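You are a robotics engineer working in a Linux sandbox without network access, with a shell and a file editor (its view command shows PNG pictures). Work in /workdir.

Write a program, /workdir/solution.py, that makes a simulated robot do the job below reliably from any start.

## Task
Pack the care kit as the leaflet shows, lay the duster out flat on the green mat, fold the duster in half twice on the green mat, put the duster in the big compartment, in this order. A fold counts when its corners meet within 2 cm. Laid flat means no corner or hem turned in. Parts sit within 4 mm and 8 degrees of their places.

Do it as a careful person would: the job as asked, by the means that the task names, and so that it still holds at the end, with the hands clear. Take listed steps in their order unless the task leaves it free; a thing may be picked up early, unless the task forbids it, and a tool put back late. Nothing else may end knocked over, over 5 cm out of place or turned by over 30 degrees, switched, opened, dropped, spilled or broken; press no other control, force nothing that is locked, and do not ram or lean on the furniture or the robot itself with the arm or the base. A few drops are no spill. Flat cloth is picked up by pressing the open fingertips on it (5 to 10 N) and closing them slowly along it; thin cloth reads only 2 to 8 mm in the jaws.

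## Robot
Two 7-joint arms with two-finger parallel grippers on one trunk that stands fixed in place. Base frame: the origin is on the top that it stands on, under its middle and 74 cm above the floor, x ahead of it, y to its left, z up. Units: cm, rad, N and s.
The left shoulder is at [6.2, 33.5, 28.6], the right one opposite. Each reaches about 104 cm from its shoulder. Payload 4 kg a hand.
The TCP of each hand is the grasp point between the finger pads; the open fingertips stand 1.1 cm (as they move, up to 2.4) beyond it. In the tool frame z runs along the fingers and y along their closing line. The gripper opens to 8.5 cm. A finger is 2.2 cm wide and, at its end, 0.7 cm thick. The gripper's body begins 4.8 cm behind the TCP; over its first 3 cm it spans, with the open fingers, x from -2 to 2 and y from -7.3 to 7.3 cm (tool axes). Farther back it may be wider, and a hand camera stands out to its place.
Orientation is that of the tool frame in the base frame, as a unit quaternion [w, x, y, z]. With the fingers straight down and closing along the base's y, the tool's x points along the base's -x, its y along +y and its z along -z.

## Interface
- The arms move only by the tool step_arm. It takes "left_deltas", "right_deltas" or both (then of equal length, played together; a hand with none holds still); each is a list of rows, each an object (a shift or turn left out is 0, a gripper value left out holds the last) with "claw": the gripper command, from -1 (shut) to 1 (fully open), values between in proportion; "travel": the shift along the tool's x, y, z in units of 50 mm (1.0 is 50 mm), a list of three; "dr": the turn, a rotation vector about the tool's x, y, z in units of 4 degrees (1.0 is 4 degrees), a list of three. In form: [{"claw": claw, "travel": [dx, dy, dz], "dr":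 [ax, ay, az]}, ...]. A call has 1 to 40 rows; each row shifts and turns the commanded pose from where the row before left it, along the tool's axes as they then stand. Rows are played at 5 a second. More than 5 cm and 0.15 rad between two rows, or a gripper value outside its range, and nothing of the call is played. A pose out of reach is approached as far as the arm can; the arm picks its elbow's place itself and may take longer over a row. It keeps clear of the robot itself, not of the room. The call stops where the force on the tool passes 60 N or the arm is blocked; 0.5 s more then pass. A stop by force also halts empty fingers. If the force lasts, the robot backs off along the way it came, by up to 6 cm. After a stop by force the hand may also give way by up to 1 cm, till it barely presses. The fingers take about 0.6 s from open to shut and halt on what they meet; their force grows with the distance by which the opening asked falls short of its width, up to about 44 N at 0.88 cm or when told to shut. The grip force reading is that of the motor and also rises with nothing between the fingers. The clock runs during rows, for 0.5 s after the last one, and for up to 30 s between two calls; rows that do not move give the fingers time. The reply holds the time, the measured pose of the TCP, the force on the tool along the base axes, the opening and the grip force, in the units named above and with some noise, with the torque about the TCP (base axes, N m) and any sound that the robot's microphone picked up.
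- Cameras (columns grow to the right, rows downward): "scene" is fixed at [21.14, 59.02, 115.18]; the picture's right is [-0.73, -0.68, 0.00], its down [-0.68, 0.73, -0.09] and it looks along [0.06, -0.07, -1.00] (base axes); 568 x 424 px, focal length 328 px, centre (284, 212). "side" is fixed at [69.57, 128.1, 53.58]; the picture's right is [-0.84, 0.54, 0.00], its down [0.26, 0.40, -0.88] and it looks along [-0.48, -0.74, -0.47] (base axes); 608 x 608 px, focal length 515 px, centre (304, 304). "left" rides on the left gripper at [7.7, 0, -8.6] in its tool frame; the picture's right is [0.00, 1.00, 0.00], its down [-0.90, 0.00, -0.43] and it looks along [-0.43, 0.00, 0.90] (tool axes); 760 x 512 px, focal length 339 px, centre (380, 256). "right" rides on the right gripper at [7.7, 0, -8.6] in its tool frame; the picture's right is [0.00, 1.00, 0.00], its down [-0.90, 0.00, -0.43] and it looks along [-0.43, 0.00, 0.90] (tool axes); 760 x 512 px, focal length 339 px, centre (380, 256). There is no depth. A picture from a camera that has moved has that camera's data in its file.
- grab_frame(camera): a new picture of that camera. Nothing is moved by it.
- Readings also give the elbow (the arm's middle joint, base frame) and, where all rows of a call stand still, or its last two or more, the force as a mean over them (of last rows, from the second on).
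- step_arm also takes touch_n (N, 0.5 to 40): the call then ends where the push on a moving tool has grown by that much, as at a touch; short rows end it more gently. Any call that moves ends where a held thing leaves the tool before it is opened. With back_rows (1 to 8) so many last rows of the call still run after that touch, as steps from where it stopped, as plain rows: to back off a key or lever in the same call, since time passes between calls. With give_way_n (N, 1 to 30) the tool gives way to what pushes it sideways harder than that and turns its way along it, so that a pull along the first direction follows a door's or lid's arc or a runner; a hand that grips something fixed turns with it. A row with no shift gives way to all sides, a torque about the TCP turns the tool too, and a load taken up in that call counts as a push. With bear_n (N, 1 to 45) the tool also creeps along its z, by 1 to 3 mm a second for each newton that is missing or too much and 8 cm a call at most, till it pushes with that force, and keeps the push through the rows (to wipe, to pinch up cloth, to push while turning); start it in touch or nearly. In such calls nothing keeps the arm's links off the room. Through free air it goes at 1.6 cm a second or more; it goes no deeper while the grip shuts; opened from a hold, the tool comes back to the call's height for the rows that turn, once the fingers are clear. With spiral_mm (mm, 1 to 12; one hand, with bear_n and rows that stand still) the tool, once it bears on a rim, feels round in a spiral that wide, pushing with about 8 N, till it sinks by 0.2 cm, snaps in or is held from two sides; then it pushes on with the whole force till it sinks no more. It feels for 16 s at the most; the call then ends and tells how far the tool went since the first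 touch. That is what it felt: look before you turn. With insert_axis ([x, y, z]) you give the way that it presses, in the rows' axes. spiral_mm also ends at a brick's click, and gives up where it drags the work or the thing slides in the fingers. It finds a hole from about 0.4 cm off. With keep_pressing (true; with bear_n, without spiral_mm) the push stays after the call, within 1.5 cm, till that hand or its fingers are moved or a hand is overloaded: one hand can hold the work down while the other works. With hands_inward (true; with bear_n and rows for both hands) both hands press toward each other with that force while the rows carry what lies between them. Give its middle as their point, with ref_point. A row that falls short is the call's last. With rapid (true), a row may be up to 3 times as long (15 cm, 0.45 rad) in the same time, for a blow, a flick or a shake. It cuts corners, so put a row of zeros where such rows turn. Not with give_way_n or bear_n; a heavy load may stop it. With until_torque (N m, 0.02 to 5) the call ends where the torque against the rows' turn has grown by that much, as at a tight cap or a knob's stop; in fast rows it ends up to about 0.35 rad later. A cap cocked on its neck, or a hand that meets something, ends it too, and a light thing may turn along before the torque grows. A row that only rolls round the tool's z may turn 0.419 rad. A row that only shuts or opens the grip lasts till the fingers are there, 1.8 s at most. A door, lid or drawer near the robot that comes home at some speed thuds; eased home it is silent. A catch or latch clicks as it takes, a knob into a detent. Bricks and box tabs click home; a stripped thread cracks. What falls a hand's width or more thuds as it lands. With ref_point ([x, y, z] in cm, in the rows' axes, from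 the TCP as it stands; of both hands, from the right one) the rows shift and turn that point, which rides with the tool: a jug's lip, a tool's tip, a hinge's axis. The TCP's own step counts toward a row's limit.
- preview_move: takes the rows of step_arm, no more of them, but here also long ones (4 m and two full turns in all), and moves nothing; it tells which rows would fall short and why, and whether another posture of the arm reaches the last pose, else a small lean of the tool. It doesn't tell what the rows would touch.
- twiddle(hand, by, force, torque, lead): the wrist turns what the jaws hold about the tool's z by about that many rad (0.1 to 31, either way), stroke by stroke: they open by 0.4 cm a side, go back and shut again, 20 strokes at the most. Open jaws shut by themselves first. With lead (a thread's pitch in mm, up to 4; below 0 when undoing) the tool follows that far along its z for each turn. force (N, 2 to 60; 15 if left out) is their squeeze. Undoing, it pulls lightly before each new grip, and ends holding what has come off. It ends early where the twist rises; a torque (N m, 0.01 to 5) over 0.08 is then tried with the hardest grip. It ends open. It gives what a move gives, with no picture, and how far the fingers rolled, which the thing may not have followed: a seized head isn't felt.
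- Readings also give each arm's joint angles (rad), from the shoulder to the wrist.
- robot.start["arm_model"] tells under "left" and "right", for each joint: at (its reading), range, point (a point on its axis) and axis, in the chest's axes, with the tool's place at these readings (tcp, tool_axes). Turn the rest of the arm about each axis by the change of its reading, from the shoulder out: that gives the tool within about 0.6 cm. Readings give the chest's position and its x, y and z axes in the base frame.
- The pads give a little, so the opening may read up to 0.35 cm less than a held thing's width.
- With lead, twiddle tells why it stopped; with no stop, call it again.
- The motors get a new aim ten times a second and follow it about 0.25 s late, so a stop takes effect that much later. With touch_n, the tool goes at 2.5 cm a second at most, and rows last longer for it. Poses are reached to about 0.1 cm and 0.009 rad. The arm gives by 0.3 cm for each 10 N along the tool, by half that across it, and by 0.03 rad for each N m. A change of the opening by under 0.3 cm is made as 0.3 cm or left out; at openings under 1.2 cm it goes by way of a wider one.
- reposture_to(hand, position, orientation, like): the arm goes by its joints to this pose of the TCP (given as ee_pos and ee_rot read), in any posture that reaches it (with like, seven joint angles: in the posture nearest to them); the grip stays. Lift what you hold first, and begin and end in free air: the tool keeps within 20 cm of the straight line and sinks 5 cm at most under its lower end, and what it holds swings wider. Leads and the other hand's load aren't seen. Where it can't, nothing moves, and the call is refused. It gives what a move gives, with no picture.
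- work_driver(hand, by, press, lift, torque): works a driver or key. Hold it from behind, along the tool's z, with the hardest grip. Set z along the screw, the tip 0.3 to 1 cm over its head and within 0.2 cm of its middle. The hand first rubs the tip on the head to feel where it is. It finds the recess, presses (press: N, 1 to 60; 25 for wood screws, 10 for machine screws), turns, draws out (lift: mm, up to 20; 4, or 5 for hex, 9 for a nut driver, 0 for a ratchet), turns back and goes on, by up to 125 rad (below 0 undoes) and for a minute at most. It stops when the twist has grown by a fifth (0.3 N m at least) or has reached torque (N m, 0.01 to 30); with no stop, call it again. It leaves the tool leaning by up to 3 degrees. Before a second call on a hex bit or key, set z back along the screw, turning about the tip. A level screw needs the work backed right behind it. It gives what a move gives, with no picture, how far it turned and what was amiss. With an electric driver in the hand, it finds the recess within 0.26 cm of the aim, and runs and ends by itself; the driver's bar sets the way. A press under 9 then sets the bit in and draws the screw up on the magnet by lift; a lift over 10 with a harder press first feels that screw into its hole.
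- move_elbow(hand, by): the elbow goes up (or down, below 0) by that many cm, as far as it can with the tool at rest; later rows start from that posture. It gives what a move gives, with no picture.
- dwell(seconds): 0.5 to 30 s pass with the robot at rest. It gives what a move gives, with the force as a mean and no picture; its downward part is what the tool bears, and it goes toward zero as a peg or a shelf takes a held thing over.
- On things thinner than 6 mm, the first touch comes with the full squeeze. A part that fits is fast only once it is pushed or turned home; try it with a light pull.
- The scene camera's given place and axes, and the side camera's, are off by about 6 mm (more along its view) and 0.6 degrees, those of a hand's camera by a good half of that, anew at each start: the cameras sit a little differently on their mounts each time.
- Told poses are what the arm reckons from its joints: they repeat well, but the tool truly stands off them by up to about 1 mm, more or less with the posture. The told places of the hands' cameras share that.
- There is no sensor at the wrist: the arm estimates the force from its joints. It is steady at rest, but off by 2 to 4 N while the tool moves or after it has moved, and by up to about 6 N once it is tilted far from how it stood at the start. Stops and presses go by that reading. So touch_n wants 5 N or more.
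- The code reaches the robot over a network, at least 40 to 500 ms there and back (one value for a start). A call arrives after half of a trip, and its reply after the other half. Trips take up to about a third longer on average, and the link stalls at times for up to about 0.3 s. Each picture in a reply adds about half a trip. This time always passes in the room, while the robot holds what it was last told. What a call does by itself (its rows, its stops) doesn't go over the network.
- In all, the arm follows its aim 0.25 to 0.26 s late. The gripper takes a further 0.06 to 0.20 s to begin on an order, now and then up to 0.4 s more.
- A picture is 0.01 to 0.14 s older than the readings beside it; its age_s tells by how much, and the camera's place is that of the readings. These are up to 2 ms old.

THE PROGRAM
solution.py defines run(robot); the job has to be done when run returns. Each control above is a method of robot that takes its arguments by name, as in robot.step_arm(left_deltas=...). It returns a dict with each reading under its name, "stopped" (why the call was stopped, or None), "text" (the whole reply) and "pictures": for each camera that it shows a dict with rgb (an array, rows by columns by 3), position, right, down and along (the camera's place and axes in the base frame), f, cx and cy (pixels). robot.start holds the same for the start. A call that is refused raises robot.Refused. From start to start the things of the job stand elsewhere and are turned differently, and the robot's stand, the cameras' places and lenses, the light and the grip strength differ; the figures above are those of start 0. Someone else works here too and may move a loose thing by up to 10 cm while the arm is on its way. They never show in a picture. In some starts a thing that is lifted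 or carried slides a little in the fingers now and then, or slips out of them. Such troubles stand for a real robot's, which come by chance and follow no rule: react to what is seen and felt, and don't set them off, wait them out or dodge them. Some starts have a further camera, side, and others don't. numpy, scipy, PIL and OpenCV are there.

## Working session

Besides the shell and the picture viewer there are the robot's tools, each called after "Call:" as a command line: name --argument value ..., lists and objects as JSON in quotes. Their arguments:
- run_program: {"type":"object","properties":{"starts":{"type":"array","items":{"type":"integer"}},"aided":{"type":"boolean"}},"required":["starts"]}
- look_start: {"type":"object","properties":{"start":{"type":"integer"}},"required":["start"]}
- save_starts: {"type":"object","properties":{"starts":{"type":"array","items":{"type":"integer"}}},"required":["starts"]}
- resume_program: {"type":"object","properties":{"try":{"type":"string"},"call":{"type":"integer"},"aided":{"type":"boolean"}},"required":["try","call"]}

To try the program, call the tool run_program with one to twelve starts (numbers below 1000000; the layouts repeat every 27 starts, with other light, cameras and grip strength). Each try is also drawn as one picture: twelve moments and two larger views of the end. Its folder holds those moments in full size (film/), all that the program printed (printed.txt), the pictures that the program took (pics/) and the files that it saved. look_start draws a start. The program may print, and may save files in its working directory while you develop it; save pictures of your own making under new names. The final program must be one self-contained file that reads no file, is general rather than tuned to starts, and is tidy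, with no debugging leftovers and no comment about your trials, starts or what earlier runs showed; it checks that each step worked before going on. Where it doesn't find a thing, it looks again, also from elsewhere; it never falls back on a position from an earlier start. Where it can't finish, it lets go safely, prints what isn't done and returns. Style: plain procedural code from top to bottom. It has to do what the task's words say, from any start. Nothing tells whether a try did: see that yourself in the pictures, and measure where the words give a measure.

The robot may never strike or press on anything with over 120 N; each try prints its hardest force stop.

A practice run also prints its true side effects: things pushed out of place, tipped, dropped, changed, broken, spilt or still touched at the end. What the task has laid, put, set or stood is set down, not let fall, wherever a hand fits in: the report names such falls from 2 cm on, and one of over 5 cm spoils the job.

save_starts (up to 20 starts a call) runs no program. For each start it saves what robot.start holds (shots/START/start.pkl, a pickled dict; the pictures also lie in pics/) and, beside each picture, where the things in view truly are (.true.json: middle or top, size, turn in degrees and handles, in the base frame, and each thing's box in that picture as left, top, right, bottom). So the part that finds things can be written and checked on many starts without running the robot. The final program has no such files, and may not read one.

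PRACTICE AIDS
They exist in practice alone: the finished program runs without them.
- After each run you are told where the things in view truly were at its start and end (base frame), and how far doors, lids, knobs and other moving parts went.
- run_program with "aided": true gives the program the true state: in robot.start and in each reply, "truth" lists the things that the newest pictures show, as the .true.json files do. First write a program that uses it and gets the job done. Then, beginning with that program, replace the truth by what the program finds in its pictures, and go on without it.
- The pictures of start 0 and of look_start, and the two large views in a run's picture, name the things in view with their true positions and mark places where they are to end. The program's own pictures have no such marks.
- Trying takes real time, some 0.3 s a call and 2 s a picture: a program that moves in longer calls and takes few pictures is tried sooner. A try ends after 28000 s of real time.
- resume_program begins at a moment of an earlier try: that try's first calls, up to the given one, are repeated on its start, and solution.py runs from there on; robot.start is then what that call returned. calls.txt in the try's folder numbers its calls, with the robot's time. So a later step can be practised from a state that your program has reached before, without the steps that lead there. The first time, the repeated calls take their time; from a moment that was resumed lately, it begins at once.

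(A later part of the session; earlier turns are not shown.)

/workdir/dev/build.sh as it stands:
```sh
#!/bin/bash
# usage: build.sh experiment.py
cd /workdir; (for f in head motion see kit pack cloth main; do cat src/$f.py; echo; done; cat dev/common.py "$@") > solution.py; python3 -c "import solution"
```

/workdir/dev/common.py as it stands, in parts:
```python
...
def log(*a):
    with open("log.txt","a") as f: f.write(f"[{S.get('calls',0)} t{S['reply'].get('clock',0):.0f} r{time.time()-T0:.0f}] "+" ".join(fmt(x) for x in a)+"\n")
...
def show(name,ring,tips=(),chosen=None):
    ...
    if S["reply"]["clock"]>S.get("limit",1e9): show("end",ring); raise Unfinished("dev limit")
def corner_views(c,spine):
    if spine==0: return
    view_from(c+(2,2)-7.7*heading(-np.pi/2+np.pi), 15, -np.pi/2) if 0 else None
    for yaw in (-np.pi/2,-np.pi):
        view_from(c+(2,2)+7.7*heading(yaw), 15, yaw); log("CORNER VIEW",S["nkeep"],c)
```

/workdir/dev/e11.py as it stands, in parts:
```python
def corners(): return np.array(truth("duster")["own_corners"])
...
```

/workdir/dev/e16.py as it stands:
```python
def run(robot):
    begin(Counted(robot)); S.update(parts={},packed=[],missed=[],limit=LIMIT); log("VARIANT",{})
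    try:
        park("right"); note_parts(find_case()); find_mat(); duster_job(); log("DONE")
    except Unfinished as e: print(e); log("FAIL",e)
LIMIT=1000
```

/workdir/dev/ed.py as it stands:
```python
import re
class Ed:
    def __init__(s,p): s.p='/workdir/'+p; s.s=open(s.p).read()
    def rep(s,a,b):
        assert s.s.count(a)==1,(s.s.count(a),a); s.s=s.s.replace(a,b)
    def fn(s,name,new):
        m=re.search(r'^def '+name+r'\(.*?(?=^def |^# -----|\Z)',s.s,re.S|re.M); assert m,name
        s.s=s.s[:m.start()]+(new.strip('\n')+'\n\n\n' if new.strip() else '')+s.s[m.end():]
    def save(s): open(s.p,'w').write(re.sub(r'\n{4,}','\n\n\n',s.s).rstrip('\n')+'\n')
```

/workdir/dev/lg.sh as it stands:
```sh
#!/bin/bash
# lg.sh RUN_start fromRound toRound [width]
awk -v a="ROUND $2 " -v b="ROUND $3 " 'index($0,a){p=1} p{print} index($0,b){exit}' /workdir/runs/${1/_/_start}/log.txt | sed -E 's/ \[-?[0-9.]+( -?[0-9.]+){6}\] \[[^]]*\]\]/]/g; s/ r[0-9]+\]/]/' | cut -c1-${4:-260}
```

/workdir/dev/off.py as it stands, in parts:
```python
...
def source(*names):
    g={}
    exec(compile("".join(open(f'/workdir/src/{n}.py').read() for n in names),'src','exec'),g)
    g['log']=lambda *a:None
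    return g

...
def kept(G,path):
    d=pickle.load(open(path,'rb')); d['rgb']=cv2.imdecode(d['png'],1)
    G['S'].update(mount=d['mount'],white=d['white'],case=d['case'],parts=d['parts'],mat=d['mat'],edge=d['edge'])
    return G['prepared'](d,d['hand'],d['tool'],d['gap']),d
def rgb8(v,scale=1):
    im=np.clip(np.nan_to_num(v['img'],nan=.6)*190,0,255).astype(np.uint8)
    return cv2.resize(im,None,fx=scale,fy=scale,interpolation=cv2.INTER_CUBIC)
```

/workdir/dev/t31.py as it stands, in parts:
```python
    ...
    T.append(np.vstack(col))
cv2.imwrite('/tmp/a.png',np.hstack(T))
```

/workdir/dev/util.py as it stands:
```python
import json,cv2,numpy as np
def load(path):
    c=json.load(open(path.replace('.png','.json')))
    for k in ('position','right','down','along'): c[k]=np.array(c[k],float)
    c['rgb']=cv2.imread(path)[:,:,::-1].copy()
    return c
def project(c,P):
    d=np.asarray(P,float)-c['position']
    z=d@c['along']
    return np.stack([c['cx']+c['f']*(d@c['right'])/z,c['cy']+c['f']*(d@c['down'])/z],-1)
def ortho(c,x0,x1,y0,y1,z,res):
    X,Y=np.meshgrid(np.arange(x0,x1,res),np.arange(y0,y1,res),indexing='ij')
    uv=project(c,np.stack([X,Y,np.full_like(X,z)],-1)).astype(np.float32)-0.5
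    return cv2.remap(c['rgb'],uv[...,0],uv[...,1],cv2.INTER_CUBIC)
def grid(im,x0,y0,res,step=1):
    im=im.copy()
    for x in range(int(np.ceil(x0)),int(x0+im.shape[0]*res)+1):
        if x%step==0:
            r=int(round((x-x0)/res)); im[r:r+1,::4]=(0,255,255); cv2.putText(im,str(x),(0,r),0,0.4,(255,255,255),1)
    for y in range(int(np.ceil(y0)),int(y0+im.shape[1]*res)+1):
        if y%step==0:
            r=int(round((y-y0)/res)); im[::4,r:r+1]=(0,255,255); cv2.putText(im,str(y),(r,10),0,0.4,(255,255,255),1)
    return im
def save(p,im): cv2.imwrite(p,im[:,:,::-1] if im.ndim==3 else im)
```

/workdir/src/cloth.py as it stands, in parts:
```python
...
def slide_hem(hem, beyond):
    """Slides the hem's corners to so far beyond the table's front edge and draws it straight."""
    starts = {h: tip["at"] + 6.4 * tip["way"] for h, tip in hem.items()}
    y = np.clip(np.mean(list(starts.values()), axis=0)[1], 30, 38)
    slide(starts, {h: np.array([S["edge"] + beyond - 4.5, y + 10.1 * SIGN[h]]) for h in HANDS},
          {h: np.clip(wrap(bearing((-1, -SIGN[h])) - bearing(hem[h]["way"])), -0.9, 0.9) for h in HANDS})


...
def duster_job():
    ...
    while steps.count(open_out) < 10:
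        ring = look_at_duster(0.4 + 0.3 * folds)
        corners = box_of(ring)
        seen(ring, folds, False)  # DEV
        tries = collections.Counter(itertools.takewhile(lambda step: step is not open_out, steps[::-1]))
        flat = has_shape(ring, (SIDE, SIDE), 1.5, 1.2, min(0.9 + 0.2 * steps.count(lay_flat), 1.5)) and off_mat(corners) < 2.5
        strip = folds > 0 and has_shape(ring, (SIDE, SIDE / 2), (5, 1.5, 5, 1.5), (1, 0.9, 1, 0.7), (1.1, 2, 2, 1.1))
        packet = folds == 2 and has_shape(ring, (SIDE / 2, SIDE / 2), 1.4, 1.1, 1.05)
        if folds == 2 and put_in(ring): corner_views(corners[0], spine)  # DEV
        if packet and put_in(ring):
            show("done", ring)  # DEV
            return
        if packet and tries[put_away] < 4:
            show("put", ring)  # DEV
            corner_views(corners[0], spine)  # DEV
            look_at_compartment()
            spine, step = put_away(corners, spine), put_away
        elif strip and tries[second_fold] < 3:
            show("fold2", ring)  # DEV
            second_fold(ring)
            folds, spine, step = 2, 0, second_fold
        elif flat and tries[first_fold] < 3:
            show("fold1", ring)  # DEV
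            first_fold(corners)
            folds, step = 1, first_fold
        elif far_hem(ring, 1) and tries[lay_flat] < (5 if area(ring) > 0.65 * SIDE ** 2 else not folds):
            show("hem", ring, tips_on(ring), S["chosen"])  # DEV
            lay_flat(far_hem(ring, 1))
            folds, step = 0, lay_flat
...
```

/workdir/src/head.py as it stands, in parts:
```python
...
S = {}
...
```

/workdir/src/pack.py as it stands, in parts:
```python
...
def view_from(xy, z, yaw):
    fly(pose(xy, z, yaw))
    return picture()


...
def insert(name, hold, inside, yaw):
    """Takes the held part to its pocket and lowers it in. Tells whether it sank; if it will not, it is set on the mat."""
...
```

```bash
cd /workdir && grep -n -E '\] case|ROUND|SHORT|elbow' runs/070_start136/log.txt | cut -c1-220; grep -E '\] case' runs/069_start136/log.txt | tail -5; dev/lg.sh 070_136 3 4 330 | cut -c1-300; grep -E 'trace|^' /dev/null; python3 - <<'E'
import pickle,glob
for f in sorted(glob.glob('/workdir/runs/070_start136/k*.pkl')):
    d=pickle.load(open(f,'rb')); t=d['truth']; c=t.get('big compartment'); print(f[-7:-4],d['by'][:2],c and (c['top'],c['yaw']))
E
```

```text
8:[5 t394 r483] ROUND 1 hem
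29:[27 t445 r547] ROUND 2 slid
33:[30 t457 r557] elbow right [[0.17 1.09 -0.74 1.61 -0.95 0.46 0.62] 454.40 [0.59 0.92 -0.00 1.62 -1.53 0.96 0.87]] [0.57 0.93 -0.03 1.62 -1.50 0.94 0.86] [-0.67 1.03 0.02] 
39:[34 t466 r572] SHORT {left: [[42.50 55.64 5.38 -0.25 -0.26 -1.02] [42.12 52.68 5.07 -0.25 -0.26 -1.02] [-0.69 1.25 0.30 1.10 -0.63 1.87 -1.79]], right: [[42.50 19.92 5.38 -2.89 -0.26 1.02] [42.34 22.84 5.50 -2.90 -0.2
50:[42 t489 r615] ROUND 3 fold1
53:[45 t501 r624] elbow left [[-1.76 0.59 -1.24 2.24 0.78 0.85 1.54] 497.20 [-0.86 0.26 0.00 2.27 0.00 0.61 2.40]] [-0.89 0.27 -0.03 2.27 0.02 0.61 2.39] [0.59 -0.55 0.04] 
70:[58 t535 r687] ROUND 4 fold2
74:[61 t548 r696] elbow left [[-0.43 1.04 0.53 1.44 -0.76 1.89 -1.69] 544.70 [-0.72 0.99 0.00 1.42 -0.52 1.69 -1.97]] [-0.70 0.99 0.03 1.42 -0.53 1.70 -1.95] [0.00 -0.01 0.04] 
75:[62 t551 r698] elbow right [[0.22 1.15 -0.86 1.50 -0.67 0.38 0.33] 547.50 [0.67 0.95 -0.00 1.52 -1.53 0.91 0.76]] [0.65 0.95 -0.03 1.51 -1.50 0.89 0.76] [-0.80 0.95 0.02] 
83:[69 t574 r750] elbow left [[-1.83 1.00 -0.68 1.96 0.15 1.34 0.76] 571.70 [-1.37 0.85 0.00 1.98 -0.19 1.36 1.29]] [-1.37 0.85 -0.01 1.98 -0.18 1.36 1.28] [0.60 -0.11 -0.03] 
84:[70 t577 r752] elbow right [[-0.28 0.26 -0.96 2.00 0.23 1.07 0.78] 574.20 [0.52 0.14 -0.00 2.02 -0.00 1.05 1.04]] [0.49 0.14 -0.03 2.02 0.01 1.04 1.04] [-0.26 0.63 0.03] 
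91:[74 t585 r761] ROUND 5 put
94:[78 t593 r770] case 0.51 [0.33 -0.64]
96:[80 t600 r776] elbow left [[0.35 0.51 0.59 2.06 -0.18 1.15 -1.22] 597.50 [-0.07 0.47 0.00 2.04 0.03 1.13 -1.52]] [-0.08 0.47 -0.00 2.04 0.04 1.13 -1.52] [0.03 -0.60 0.03] 
110:[95 t634 r859] case 0.51 [-0.02 -0.01]
119:[99 t641 r870] ROUND 6 done
[123 t190 r236] case 0.34 [0.02 -0.02]
[133 t217 r280] case 0.47 [0.04 0.03]
[137 t223 r288] case 0.50 [-0.12 -0.02]
[239 t496 r1067] case 0.52 [-0.15 -0.17]
[256 t534 r1191] case 0.50 [-0.01 0.02]
[42 t489] ROUND 3 fold1
[43 t493] move {left: [[24.77 55.08 12.47 -4.68 0.00 0.00] [-0.05 0.02 -0.02 0.00 0.00 0.00] [-0.70 0.70 -2.80] 5.00]} None
[44 t497] move {right: [[25.58 28.45 12.47 -1.54 0.00 0.00] [0.21 -0.04 -0.08 -0.00 0.00 -0.01] [0.70 -0.50 -1.10] 4.96]} None
[45 t501] elbow left [[-1.76 0.59 -1.24 2.24 0.78 0.85 1.54] 497.20 [-0.86 0.26 0.00 2.27 0.00 0.61 2.40]] [-0.89 0.27 -0.03 2.27 0.02 0.61 2.39] [0.59 -0.55 0.04] 
[46 t502] move {left: [[24.77 55.08 7.47 -4.68 0.00 0.00] [-0.03 0.00 0.04 0.00 0.00 0.00] [-0.60 -0.30 -1.10] 5.00], right: [[25.58 28.45 7.47 -1.54 0.00 0.00] [0.17 -0.10 -0.15 -0.00 0.00 -0.01] [0.40 0.50 -0.60] 4.96]} None
[47 t504] move {left: [[24.77 55.08 2.47 -4.68 0.00 0.00] [-0.06 -0.05 0.01 0.00 0.00 0.00] [-0.40 0.40 1.00] 5.00], right: [[25.58 28.45 2.47 -1.54 0.00 0.00] [0.22 -0.15 -0.01 -0.00 0.00 -0.01] [-0.60 0.00 1.90] 4.96]} None
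[48 t508] move {left: [[24.77 55.08 2.57 -4.68 0.00 0.00] [0.01 0.06 0.20 0.00 0.00 0.00] [-1.10 1.60 6.70] 0.22], right: [[25.58 28.45 2.57 -1.54 0.00 0.00] [0.15 0.08 0.19 -0.00 0.00 -0.00] [-0.70 0.60 7.10] 0.22]} None
[48 t508] pinched {left: [0.22 6.70 0.22], right: [0.22 7.10 0.21]}
[49 t509] move {left: [[24.77 55.08 5.05 -4.68 0.00 0.00] [-0.04 0.01 -0.13 0.00 0.00 0.00] [-2.30 0.70 -3.10] 0.22], right: [[25.58 28.45 5.05 -1.54 0.00 0.00] [0.18 -0.20 -0.56 0.00 0.00 -0.01] [1.20 0.50 -0.20] 0.18]} None
[49 t509] HOLD lifted {left: [0.22 [12.96 13.28]], right: [0.18 [13.04 13.21]]}
[50 t517] move {left: [[15.71 27.93 3.03 -3.14 -0.44 0.60] [-0.03 -0.08 -0.06 -0.00 0.00 0.00] [0.40 0.60 -2.40] 0.22], right: [[41.59 27.83 3.20 0.00 -0.08 0.63] [0.02 0.01 0.15 -0.00 0.01 0.00] [2.60 0.80 -1.00] 0.18]} None
[50 t517] DUSTER laid [[42.50 41.90 -1.90] [41.80 42.10 -1.10] [12.80 42.30 0.90] [13.80 42.30 0.80]] 0.50 top 2.60
[52 t519] move {left: [[15.71 25.93 3.03 -3.14 -0.44 0.60] [-0.07 -0.02 0.02 -0.00 0.00 0.00] [1.90 1.70 -0.30] 2.55], right: [[41.59 25.83 3.20 0.00 -0.08 0.63] [-0.02 0.04 0.12 -0.00 0.01 0.00] [1.20 -0.40 0.40] 2.52]} None
[53 t521] move {left: [[17.32 23.74 11.97 -3.14 -0.44 0.60] [-0.07 0.03 0.02 -0.00 0.00 -0.00] [1.70 1.50 -1.30] 2.52], right: [[41.90 23.49 12.43 0.00 -0.08 0.63] [-0.04 0.05 0.11 -0.00 0.01 -0.00] [2.30 -0.60 -0.80] 2.52]} None
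[54 t526] move {right: [[32.14 -17.91 21.99 -1.57 -0.06 -0.04] [-0.10 0.01 0.03 -0.00 0.01 0.01] [0.60 1.00 -2.10] 2.52]} None
[55 t530] move {left: [[32.27 51.74 34.97 -1.57 -0.12 -0.10] [0.04 -0.12 -0.09 0.00 -0.00 0.01] [0.40 0.50 -1.80] 8.51]} None
[57 t535] move {left: [[36.04 12.48 35.00 -3.14 -0.02 0.01] [0.03 -0.01 -0.06 0.00 0.00 -0.00] [-0.50 -0.70 -1.20] 8.51]} None
[58 t535] SEEN 1 0 open 0.50 top 1.20 dist [0.64 29.20 28.10 28.70 27.60 1.10] z [-2.30 -1.30 1.00 0.90] mid [9.91 -0.91] [[42.00 41.90 -2.30] [41.50 42.30 -1.30] [12.80 42.30 1.00] [13.90 42.30 0.90]]
[58 t535] shape? [29.80 29.80] 0.47 0.99 [-0.53 -14.98 -1.22 -15.54] [0.37 1.29 0.73 0.56]
[58 t535] shape? [29.80 14.90] 0.94 0.99 [-0.53 -0.08 -1.22 -0.64] [0.37 1.29 0.73 0.56]
[58 t535] ROUND 4 fold2
001 ['overview', 'look_at_duster'] ([25.2, 72.2, 0.6], 89.0)
002 ['overview', 'look_at_duster'] ([25.2, 72.2, 0.6], 89.0)
003 ['overview', 'look_at_duster'] ([25.2, 72.2, 0.6], 89.0)
004 ['overview', 'look_at_duster'] ([25.2, 72.2, 0.6], 89.0)
005 ['overview', 'look_at_duster'] ([25.2, 72.2, 0.6], 89.0)
006 ['overview', 'look_at_duster'] ([25.2, 72.2, 0.6], 89.0)
007 ['overview', 'look_at_duster'] ([25.5, 71.4, 0.6], 87.0)
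008 ['overview', 'look_at_duster'] ([25.5, 71.4, 0.6], 87.0)
009 ['overview', 'look_at_duster'] ([25.5, 71.4, 0.6], 87.0)
010 ['overview', 'look_at_duster'] ([25.5, 71.4, 0.6], 87.0)
011 ['overview', 'look_at_duster'] ([25.5, 71.4, 0.6], 87.0)
012 ['overview', 'look_at_duster'] ([25.5, 71.4, 0.6], 87.0)
013 ['view_from', 'look_at_compartment'] ([25.5, 71.4, 0.6], 87.0)
014 ['view_from', 'look_at_compartment'] ([25.5, 71.4, 0.6], 87.0)
015 ['overview', 'look_at_duster'] ([25.5, 71.4, 0.6], 87.0)
016 ['overview', 'look_at_duster'] ([25.5, 71.4, 0.6], 87.0)
017 ['view_from', 'look_at_compartment'] ([25.5, 71.4, 0.6], 87.0)
018 ['view_from', 'look_at_compartment'] ([25.5, 71.4, 0.6], 87.0)
019 ['view_from', 'corner_views'] ([25.5, 71.4, 0.6], 87.0)
020 ['view_from', 'corner_views'] ([25.5, 71.4, 0.6], 87.0)
```

```bash
cd /workdir && python3 - <<'E'
import sys; sys.path.insert(0,'dev')
from ed import Ed
e=Ed('src/cloth.py')
e.rep('axis=0)[1], 30, 38)','axis=0)[1], 28, S["mat"][1] - 9.5)')
e.rep('''"""Slides the hem's corners to so far beyond the table's front edge and draws it straight."""''','''"""Slides the hem's corners to so far beyond the table's front edge, well away from the case, and draws it straight."""''')
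e.save()
import off,cv2,numpy as np
G=off.source('head','motion','see','kit','pack','cloth')
T=[off.rgb8(off.kept(G,f'runs/070_start136/k{k:03d}.pkl')[0])[:,:,::-1] for k in (17,18,19,20)]
cv2.imwrite('/tmp/a.png',np.vstack([np.hstack(T[:2]),np.hstack(T[2:])]))
E
```

```text
(no output)
```

View /tmp/a.png

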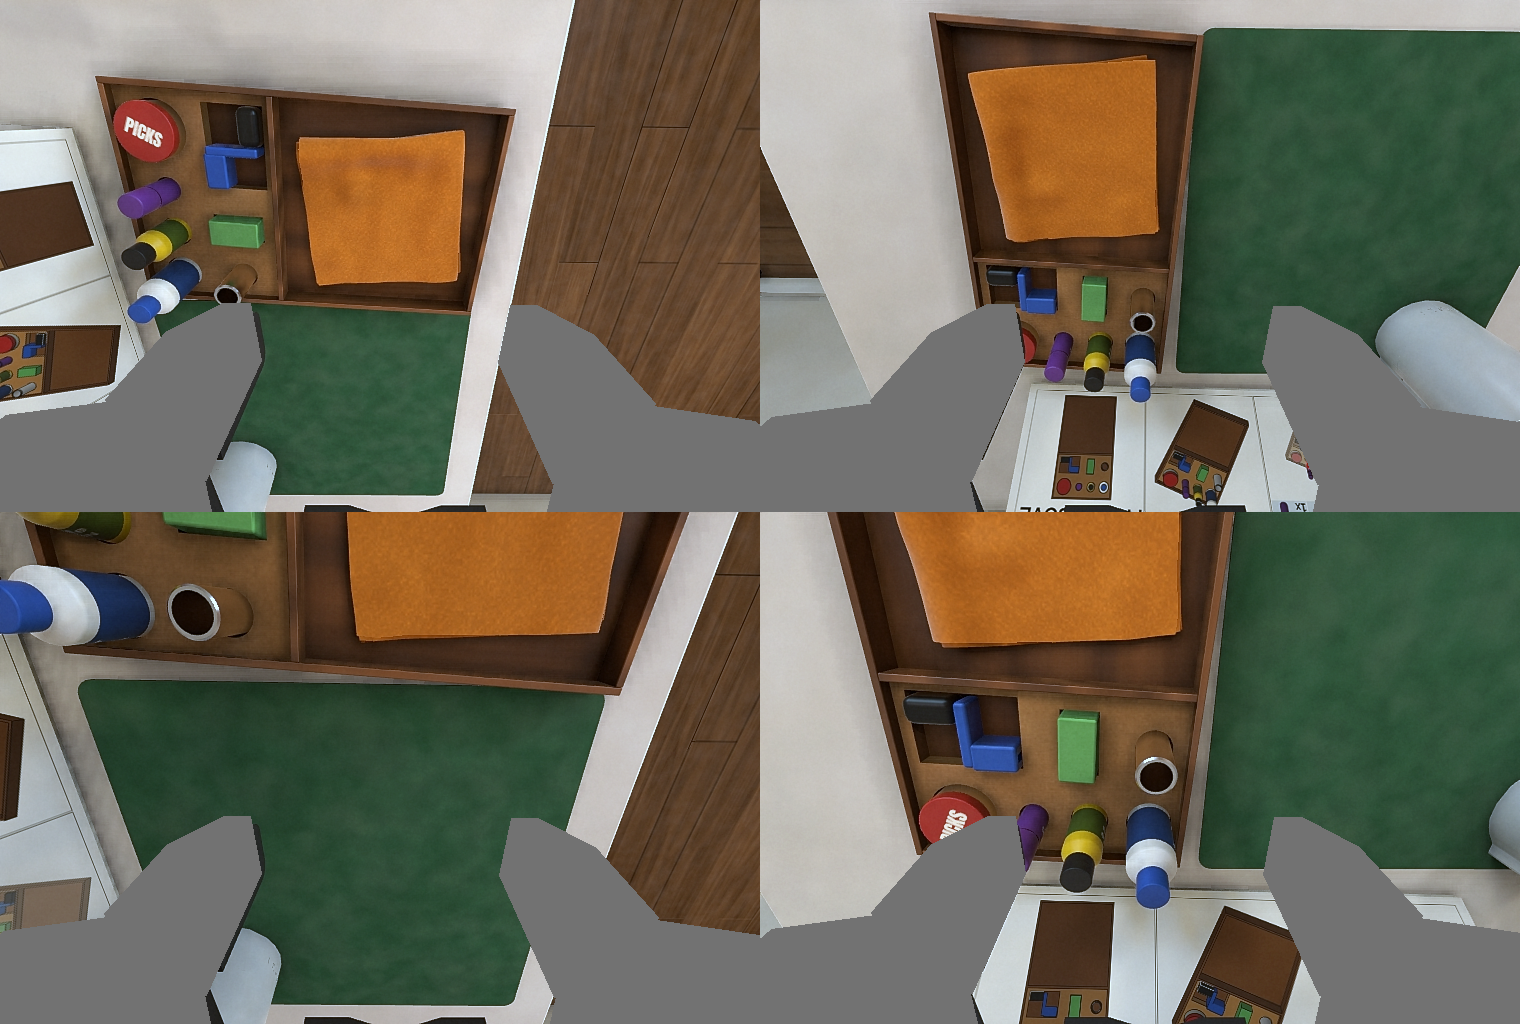

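```bash
cd /workdir && python3 - <<'E'
import sys; sys.path.insert(0,'dev')
from ed import Ed
e=Ed('dev/common.py')
e.fn('corner_views','''
def corner_views(c,spine):
    if spine==0: view_from(c+(3,-1), 17, -np.pi); log("CORNER VIEW mat",S["nkeep"],c)
    else: view_from(c+(2,-1), 16, -np.pi/2); log("CORNER VIEW case",S["nkeep"],c)
''')
e.save()
e=Ed('src/cloth.py')
e.rep('''            corner_views(corners[0], spine)  # DEV
''','''            corner_views(corners[3], 0)  # DEV
''')
e.rep('''            show("fold2", ring)  # DEV
''','''            show("fold2", ring)  # DEV
            corner_views(corners[3], 0)  # DEV
''')
e.save()
e=Ed('dev/e16.py'); e.rep('LIMIT=1000','LIMIT=700'); e.save()
E
dev/build.sh dev/e16.py
```

```text
(no output)
```

Call:
run_program --starts '[163,164,169,171,173,178,181,185]' --aided true

```text
start 163: the program ran to its end; ended at 557 s after 188 calls; force stops 0; side effects: none; picture: runs/071_start163/film.png
truly, at the start (base frame, cm): string wax stick middle [11.3, 97.1, 3.2], turned -39.0 degrees; cleaner bottle middle [-5.5, 83.9, 4.3], turned -74.0 degrees; lemon oil bottle middle [32.3, 96.5, 3.8], turned -24.0 degrees; pick tin middle [5.5, 87.5, 1.5], turned -25.0 degrees; steel slide middle [12.1, 92.8, 2.8], turned -87.0 degrees; fret eraser middle [20.6, 97.4, 1.4], turned 137.0 degrees; string winder middle [20.3, 88.8, 1.1], turned -173.0 degrees; duster middle [20.9, 14.8, 2.3], its own corners [[12.5, 11.1, 0.6], [16.4, 16.3, 0.1], [24.0, 23.3, 0.1], [21.7, 5.9, 0.1]], 21% lying open; green mat top [17.7, 43.0, 0.2], turned 90.0 degrees; big compartment top [25.2, 72.5, 0.6], turned 90.0 degrees; folded teal t-shirt middle [20.0, -12.5, 3.1], turned 91.0 degrees; folded teal t-shirt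 middle [19.7, -12.9, 1.0], turned 89.0 degrees; care case middle [18.7, 72.5, 1.3], turned 90.0 degrees
truly, at the end (base frame, cm): string wax stick middle [11.3, 97.1, 3.2], turned -39.0 degrees; cleaner bottle middle [-5.5, 83.9, 4.3], turned -74.0 degrees; lemon oil bottle middle [32.3, 96.5, 3.8], turned -24.0 degrees; pick tin middle [5.5, 87.5, 1.5], turned -25.0 degrees; steel slide middle [12.1, 92.8, 2.8], turned -87.0 degrees; fret eraser middle [20.6, 97.4, 1.4], turned 137.0 degrees; string winder middle [20.3, 88.8, 1.1], turned -173.0 degrees; duster middle [24.8, 72.3, 1.0], its own corners [[17.8, 65.5, 1.4], [18.0, 65.0, 1.4], [18.0, 65.0, 1.0], [18.0, 65.5, 0.7]], 26% lying open; green mat top [17.7, 43.0, 0.2], turned 90.0 degrees; big compartment top [25.2, 72.5, 0.6], turned 90.0 degrees; care case middle [18.7, 72.5, 1.3], turned 90.0 degrees; folded teal t-shirt middle [20.0, -12.5, 3.1], turned 91.0 degrees; folded teal t-shirt middle [19.7, -12.9, 1.0], turned 89.0 degrees; leaflet middle [-12.1, 58.0, 13.3], turned 88.0 degrees

start 164: the program ran to its end; ended at 386 s after 149 calls; force stops 0; side effects: none; picture: runs/071_start164/film.png
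truly, at the start (base frame, cm): string wax stick middle [37.8, 91.0, 3.2], turned 4.0 degrees; cleaner bottle middle [-3.2, 95.6, 4.3], turned 31.0 degrees; lemon oil bottle middle [18.8, 93.0, 3.8], turned 83.0 degrees; pick tin middle [12.0, 92.4, 1.5], turned 27.0 degrees; steel slide middle [24.1, 97.7, 2.8], turned -95.0 degrees; fret eraser middle [8.5, 99.2, 1.4], turned -104.0 degrees; string winder middle [32.9, 99.2, 1.1], turned 172.0 degrees; duster middle [26.6, 16.5, 2.2], its own corners [[18.0, 14.0, 0.1], [21.7, 19.1, 0.1], [30.4, 24.4, 1.1], [27.4, 4.6, 0.1]], 20% lying open; green mat top [17.7, 48.0, 0.2], turned 90.0 degrees; big compartment top [25.2, 77.5, 0.6], turned 90.0 degrees; care case middle [18.7, 77.5, 1.3], turned 90.0 degrees; folded teal t-shirt middle [20.0, -7.5, 3.1], turned 91.0 degrees; folded teal t-shirt middle [19.7, -7.9, 1.0], turned 89.0 degrees; leaflet middle [-13.9, 59.7, 13.3], turned 85.0 degrees
truly, at the end (base frame, cm): string wax stick middle [37.8, 91.0, 3.2], turned 4.0 degrees; cleaner bottle middle [-3.2, 95.6, 4.3], turned 31.0 degrees; lemon oil bottle middle [18.8, 93.0, 3.8], turned 83.0 degrees; pick tin middle [12.0, 92.4, 1.5], turned 27.0 degrees; steel slide middle [24.1, 97.7, 2.8], turned -95.0 degrees; fret eraser middle [8.5, 99.2, 1.4], turned -104.0 degrees; string winder middle [32.9, 99.2, 1.1], turned 172.0 degrees; duster middle [25.0, 77.2, 1.0], its own corners [[17.9, 70.1, 1.3], [18.1, 70.8, 0.9], [18.1, 70.4, 0.7], [19.1, 72.0, 2.1]], 26% lying open; green mat top [17.7, 48.0, 0.2], turned 90.0 degrees; big compartment top [25.2, 77.5, 0.6], turned 90.0 degrees; care case middle [18.7, 77.5, 1.3], turned 90.0 degrees; folded teal t-shirt middle [20.0, -7.5, 3.1], turned 91.0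 degrees; folded teal t-shirt middle [19.7, -7.9, 1.0], turned 89.0 degrees; leaflet middle [-13.9, 59.7, 13.3], turned 85.0 degrees

start 169: the program ran to its end; ended at 732 s after 263 calls; force stops 0; side effects: orange duster is still touched; picture: runs/071_start169/film.png
truly, at the start (base frame, cm): string wax stick middle [19.3, 90.3, 3.2], turned -130.0 degrees; cleaner bottle middle [3.8, 83.5, 4.3], turned 11.0 degrees; lemon oil bottle middle [13.9, 89.2, 3.8], turned 61.0 degrees; pick tin middle [18.0, 82.9, 1.5], turned -179.0 degrees; steel slide middle [43.8, 76.6, 2.8], turned -18.0 degrees; fret eraser middle [24.4, 81.5, 1.4], turned 139.0 degrees; string winder middle [38.0, 88.0, 1.1], turned 66.0 degrees; duster middle [26.1, 9.9, 2.3], its own corners [[17.6, 5.2, 0.8], [20.7, 10.3, 0.1], [28.3, 19.4, 0.1], [27.3, 2.5, 0.1]], 20% lying open; green mat top [22.7, 38.0, 0.2], turned 90.0 degrees; big compartment top [30.2, 67.5, 0.6], turned 90.0 degrees; leaflet middle [-10.9, 62.1, 13.3], turned 88.0 degrees; folded teal t-shirt middle [25.0, -17.5, 3.1], turned 91.0 degrees; care case middle [23.7, 67.5, 1.3], turned 90.0 degrees; folded teal t-shirt middle [24.7, -17.9, 1.0], turned 89.0 degrees
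truly, at the end (base frame, cm): string wax stick middle [19.3, 90.3, 3.2], turned -130.0 degrees; cleaner bottle middle [3.8, 83.5, 4.3], turned 11.0 degrees; lemon oil bottle middle [13.9, 89.2, 3.8], turned 61.0 degrees; pick tin middle [18.0, 82.9, 1.5], turned -179.0 degrees; steel slide middle [43.8, 76.6, 2.8], turned -18.0 degrees; fret eraser middle [24.4, 81.5, 1.4], turned 139.0 degrees; string winder middle [38.0, 88.0, 1.1], turned 66.0 degrees; duster middle [23.3, 26.4, 0.7], its own corners [[20.3, 40.7, 0.6], [20.3, 14.7, 0.2], [34.5, 11.4, 0.5], [35.8, 40.7, 1.0]], 69% lying open; green mat top [22.7, 38.0, 0.2], turned 90.0 degrees; big compartment top [30.2, 67.5, 0.6], turned 90.0 degrees; care case middle [23.7, 67.5, 1.3], turned 90.0 degrees; leaflet middle [-10.9, 62.1, 13.3], turned 88.0 degrees
dev limit

start 171: the program ran to its end; ended at 711 s after 284 calls; force stops 0; side effects: orange duster is still touched; picture: runs/071_start171/film.png
truly, at the start (base frame, cm): string wax stick middle [14.2, 96.0, 3.2], turned -104.0 degrees; cleaner bottle middle [-13.5, 83.5, 4.3], turned 21.0 degrees; lemon oil bottle middle [2.8, 86.8, 3.8], turned -94.0 degrees; pick tin middle [12.9, 86.9, 1.5], turned 168.0 degrees; steel slide middle [6.6, 92.3, 2.8], turned 64.0 degrees; fret eraser middle [19.2, 88.5, 1.4], turned -17.0 degrees; string winder middle [33.4, 91.6, 1.1], turned 22.0 degrees; duster middle [25.0, 10.6, 2.2], its own corners [[17.1, 7.3, 1.5], [20.8, 12.5, 0.1], [30.2, 19.3, 0.1], [22.0, 2.3, 0.1]], 20% lying open; green mat top [17.7, 43.0, 0.2], turned 90.0 degrees; big compartment top [25.2, 72.5, 0.6], turned 90.0 degrees; folded teal t-shirt middle [20.0, -12.5, 3.1], turned 91.0 degrees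; folded teal t-shirt middle [19.7, -12.9, 1.0], turned 89.0 degrees
truly, at the end (base frame, cm): string wax stick middle [14.2, 96.0, 3.2], turned -104.0 degrees; cleaner bottle middle [-13.5, 83.5, 4.3], turned 21.0 degrees; lemon oil bottle middle [2.8, 86.8, 3.8], turned -94.0 degrees; pick tin middle [12.9, 86.9, 1.5], turned 168.0 degrees; steel slide middle [6.6, 92.3, 2.8], turned 64.0 degrees; fret eraser middle [19.2, 88.5, 1.4], turned -17.0 degrees; string winder middle [33.4, 91.6, 1.1], turned 22.0 degrees; duster middle [13.8, 33.0, 1.4], its own corners [[16.0, 23.5, 3.0], [18.4, 44.1, 0.3], [16.4, 43.9, 0.3], [21.6, 24.0, 0.2]], 24% lying open; green mat top [17.7, 43.0, 0.2], turned 90.0 degrees; big compartment top [25.2, 72.5, 0.6], turned 90.0 degrees; care case middle [18.7, 72.5, 1.3], turned 90.0 degrees; leaflet middle [-12.3, 54.1, 13.3], turned 85.0 degrees
dev limit

start 173: the program ran to its end; ended at 710 s after 259 calls; force stops 0; side effects: none; picture: runs/071_start173/film.png
truly, at the start (base frame, cm): string wax stick middle [38.0, 96.3, 3.2], turned 149.0 degrees; cleaner bottle middle [9.3, 88.3, 4.3], turned 33.0 degrees; lemon oil bottle middle [-2.1, 94.1, 3.8], turned 171.0 degrees; pick tin middle [20.3, 94.6, 1.5], turned 175.0 degrees; steel slide middle [23.3, 87.9, 2.8], turned 96.0 degrees; fret eraser middle [31.2, 89.2, 1.4], turned 142.0 degrees; string winder middle [40.0, 90.5, 1.1], turned 9.0 degrees; duster middle [28.5, 12.7, 2.2], its own corners [[20.2, 13.6, 0.9], [24.8, 14.5, 0.1], [32.2, 20.8, 0.1], [26.7, 3.7, 0.1]], 19% lying open; green mat top [22.7, 43.0, 0.2], turned 90.0 degrees; big compartment top [30.2, 72.5, 0.6], turned 90.0 degrees; folded teal t-shirt middle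 [25.0, -12.5, 3.1], turned 91.0 degrees; leaflet middle [-10.0, 65.5, 13.3], turned 96.0 degrees; folded teal t-shirt middle [24.7, -12.9, 1.0], turned 89.0 degrees; care case middle [23.7, 72.5, 1.3], turned 90.0 degrees
truly, at the end (base frame, cm): string wax stick middle [38.0, 96.3, 3.2], turned 149.0 degrees; cleaner bottle middle [9.3, 88.3, 4.3], turned 33.0 degrees; lemon oil bottle middle [-2.1, 94.1, 3.8], turned 171.0 degrees; pick tin middle [20.3, 94.6, 1.5], turned 175.0 degrees; steel slide middle [23.3, 87.9, 2.8], turned 96.0 degrees; fret eraser middle [31.2, 89.2, 1.4], turned 142.0 degrees; string winder middle [40.0, 90.5, 1.1], turned 9.0 degrees; duster middle [32.7, 35.3, 0.4], its own corners [[47.8, 42.1, -0.7], [46.5, 42.0, -0.3], [17.7, 42.1, 0.6], [18.1, 42.1, 0.4]], 50% lying open; green mat top [22.7, 43.0, 0.2], turned 90.0 degrees; big compartment top [30.2, 72.5, 0.6], turned 90.0 degrees; folded teal t-shirt middle [25.0, -12.5, 3.1], turned 91.0 degrees; folded teal t-shirt middle [24.7, -12.9, 1.0], turned 89.0 degrees
dev limit

start 178: the program ran to its end; ended at 724 s after 296 calls; force stops 1, the hardest at 60 N; side effects: none; picture: runs/071_start178/film.png
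truly, at the start (base frame, cm): string wax stick middle [-0.2, 86.9, 3.2], turned -168.0 degrees; cleaner bottle middle [21.3, 96.2, 4.3], turned -81.0 degrees; lemon oil bottle middle [22.7, 87.8, 3.8], turned 102.0 degrees; pick tin middle [-6.4, 89.3, 1.5], turned -72.0 degrees; steel slide middle [37.2, 91.6, 2.8], turned 107.0 degrees; fret eraser middle [29.0, 96.1, 1.4], turned 124.0 degrees; string winder middle [29.8, 87.8, 1.1], turned 118.0 degrees; duster middle [28.3, 11.7, 2.6], its own corners [[20.5, 12.2, 0.4], [24.5, 15.1, 0.1], [32.9, 19.2, 0.1], [23.1, 3.7, 0.1]], 20% lying open; green mat top [22.7, 43.0, 0.2], turned 90.0 degrees; big compartment top [30.2, 72.5, 0.6], turned 90.0 degrees; leaflet middle [-11.9, 57.4, 13.3], turned 93.0 degrees; care case middle [23.7, 72.5, 1.3], turned 90.0 degrees; folded teal t-shirt middle [25.0, -12.5, 3.1], turned 91.0 degrees; folded teal t-shirt middle [24.7, -12.9, 1.0], turned 89.0 degrees
truly, at the end (base frame, cm): string wax stick middle [-0.2, 86.9, 3.2], turned -168.0 degrees; cleaner bottle middle [21.3, 96.2, 4.3], turned -81.0 degrees; lemon oil bottle middle [22.7, 87.8, 3.8], turned 102.0 degrees; pick tin middle [-6.4, 89.3, 1.5], turned -72.0 degrees; steel slide middle [37.2, 91.6, 2.8], turned 107.0 degrees; fret eraser middle [29.0, 96.1, 1.4], turned 124.0 degrees; string winder middle [29.8, 87.8, 1.1], turned 118.0 degrees; duster middle [32.9, 35.6, 0.4], its own corners [[47.6, 42.3, -0.8], [46.9, 41.9, -1.2], [18.0, 42.5, 0.4], [18.3, 42.4, 1.0]], 51% lying open; green mat top [22.7, 43.0, 0.2], turned 90.0 degrees; big compartment top [30.2, 72.5, 0.6], turned 90.0 degrees; folded teal t-shirt middle [25.0, -12.5, 3.1], turned 91.0 degrees; folded teal t-shirt middle [24.7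, -12.9, 1.0], turned 89.0 degrees
dev limit

start 181: the program ran to its end; ended at 703 s after 257 calls; force stops 0; side effects: orange duster is still touched; picture: runs/071_start181/film.png
truly, at the start (base frame, cm): string wax stick middle [41.1, 98.5, 3.2], turned 50.0 degrees; cleaner bottle middle [16.7, 86.4, 4.3], turned -81.0 degrees; lemon oil bottle middle [0.0, 92.2, 3.8], turned -72.0 degrees; pick tin middle [18.0, 94.1, 1.5], turned 180.0 degrees; steel slide middle [23.1, 88.0, 2.8], turned -20.0 degrees; fret eraser middle [29.9, 93.0, 1.4], turned -157.0 degrees; string winder middle [37.7, 89.7, 1.1], turned 105.0 degrees; duster middle [30.5, 11.9, 2.1], its own corners [[23.7, 5.0, 0.9], [24.9, 13.3, 0.1], [28.4, 22.6, 0.1], [33.5, 4.5, 1.1]], 24% lying open; green mat top [22.7, 43.0, 0.2], turned 90.0 degrees; big compartment top [30.2, 72.5, 0.6], turned 90.0 degrees; care case middle [23.7, 72.5, 1.3], turned 90.0 degrees; leaflet middle [-10.6, 55.4, 13.3], turned 89.0 degrees; folded teal t-shirt middle [25.0, -12.5, 3.1], turned 91.0 degrees; folded teal t-shirt middle [24.7, -12.9, 1.0], turned 89.0 degrees
truly, at the end (base frame, cm): string wax stick middle [41.1, 98.5, 3.2], turned 50.0 degrees; cleaner bottle middle [16.7, 86.4, 4.3], turned -81.0 degrees; lemon oil bottle middle [0.0, 92.2, 3.8], turned -72.0 degrees; pick tin middle [18.0, 94.1, 1.5], turned 180.0 degrees; steel slide middle [23.1, 88.0, 2.8], turned -20.0 degrees; fret eraser middle [29.9, 93.0, 1.4], turned -157.0 degrees; string winder middle [37.7, 89.7, 1.1], turned 105.0 degrees; duster middle [17.6, 28.4, 1.6], its own corners [[20.8, 39.7, 0.3], [29.3, 28.3, 2.4], [17.7, 35.4, 0.5], [19.1, 21.8, 0.6]], 27% lying open; green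 mat top [22.7, 43.0, 0.2], turned 90.0 degrees; big compartment top [30.2, 72.5, 0.6], turned 90.0 degrees; leaflet middle [-10.6, 55.4, 13.3], turned 89.0 degrees; care case middle [23.7, 72.5, 1.3], turned 90.0 degrees
dev limit

start 185: the program ran to its end; ended at 707 s after 282 calls; force stops 0; side effects: none; picture: runs/071_start185/film.png
truly, at the start (base frame, cm): string wax stick middle [39.8, 98.6, 3.2], turned 98.0 degrees; cleaner bottle middle [14.5, 95.4, 4.3], turned 76.0 degrees; lemon oil bottle middle [31.7, 91.1, 3.8], turned -17.0 degrees; pick tin middle [22.6, 88.6, 1.5], turned 170.0 degrees; steel slide middle [15.1, 87.6, 2.8], turned -128.0 degrees; fret eraser middle [24.1, 95.7, 1.4], turned 34.0 degrees; string winder middle [38.9, 88.5, 1.1], turned 96.0 degrees; duster middle [28.7, 13.3, 1.9], its own corners [[19.5, 10.7, 0.6], [23.3, 15.4, 0.1], [27.4, 22.2, 0.1], [29.9, 2.2, 0.1]], 21% lying open; green mat top [22.7, 43.0, 0.2], turned 90.0 degrees; big compartment top [30.2, 72.5, 0.6], turned 90.0 degrees; leaflet middle [-9.0, 75.3, 13.3], turned 97.0 degrees; folded teal t-shirt middle [25.0, -12.5, 3.1], turned 91.0 degrees; care case middle [23.7, 72.5, 1.3], turned 90.0 degrees; folded teal t-shirt middle [24.7, -12.9, 1.0], turned 89.0 degrees
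truly, at the end (base frame, cm): string wax stick middle [39.8, 98.6, 3.2], turned 98.0 degrees; cleaner bottle middle [14.5, 95.4, 4.3], turned 76.0 degrees; lemon oil bottle middle [31.7, 91.1, 3.8], turned -17.0 degrees; pick tin middle [22.6, 88.6, 1.5], turned 170.0 degrees; steel slide middle [15.1, 87.6, 2.8], turned -128.0 degrees; fret eraser middle [24.1, 95.7, 1.4], turned 34.0 degrees; string winder middle [38.9, 88.5, 1.1], turned 96.0 degrees; duster middle [32.6, 36.0, 0.5], its own corners [[18.4, 42.3, 0.7], [47.0, 40.4, -0.8], [46.8, 44.2, -0.5], [17.3, 42.4, 0.3]], 51% lying open; green mat top [22.7, 43.0, 0.2], turned 90.0 degrees; big compartment top [30.2, 72.5, 0.6], turned 90.0 degrees; folded teal t-shirt middle [25.0, -12.5, 3.1], turned 91.0 degrees; folded teal t-shirt middle [24.7, -12.9, 1.0], turned 89.0 degrees
dev limit
```

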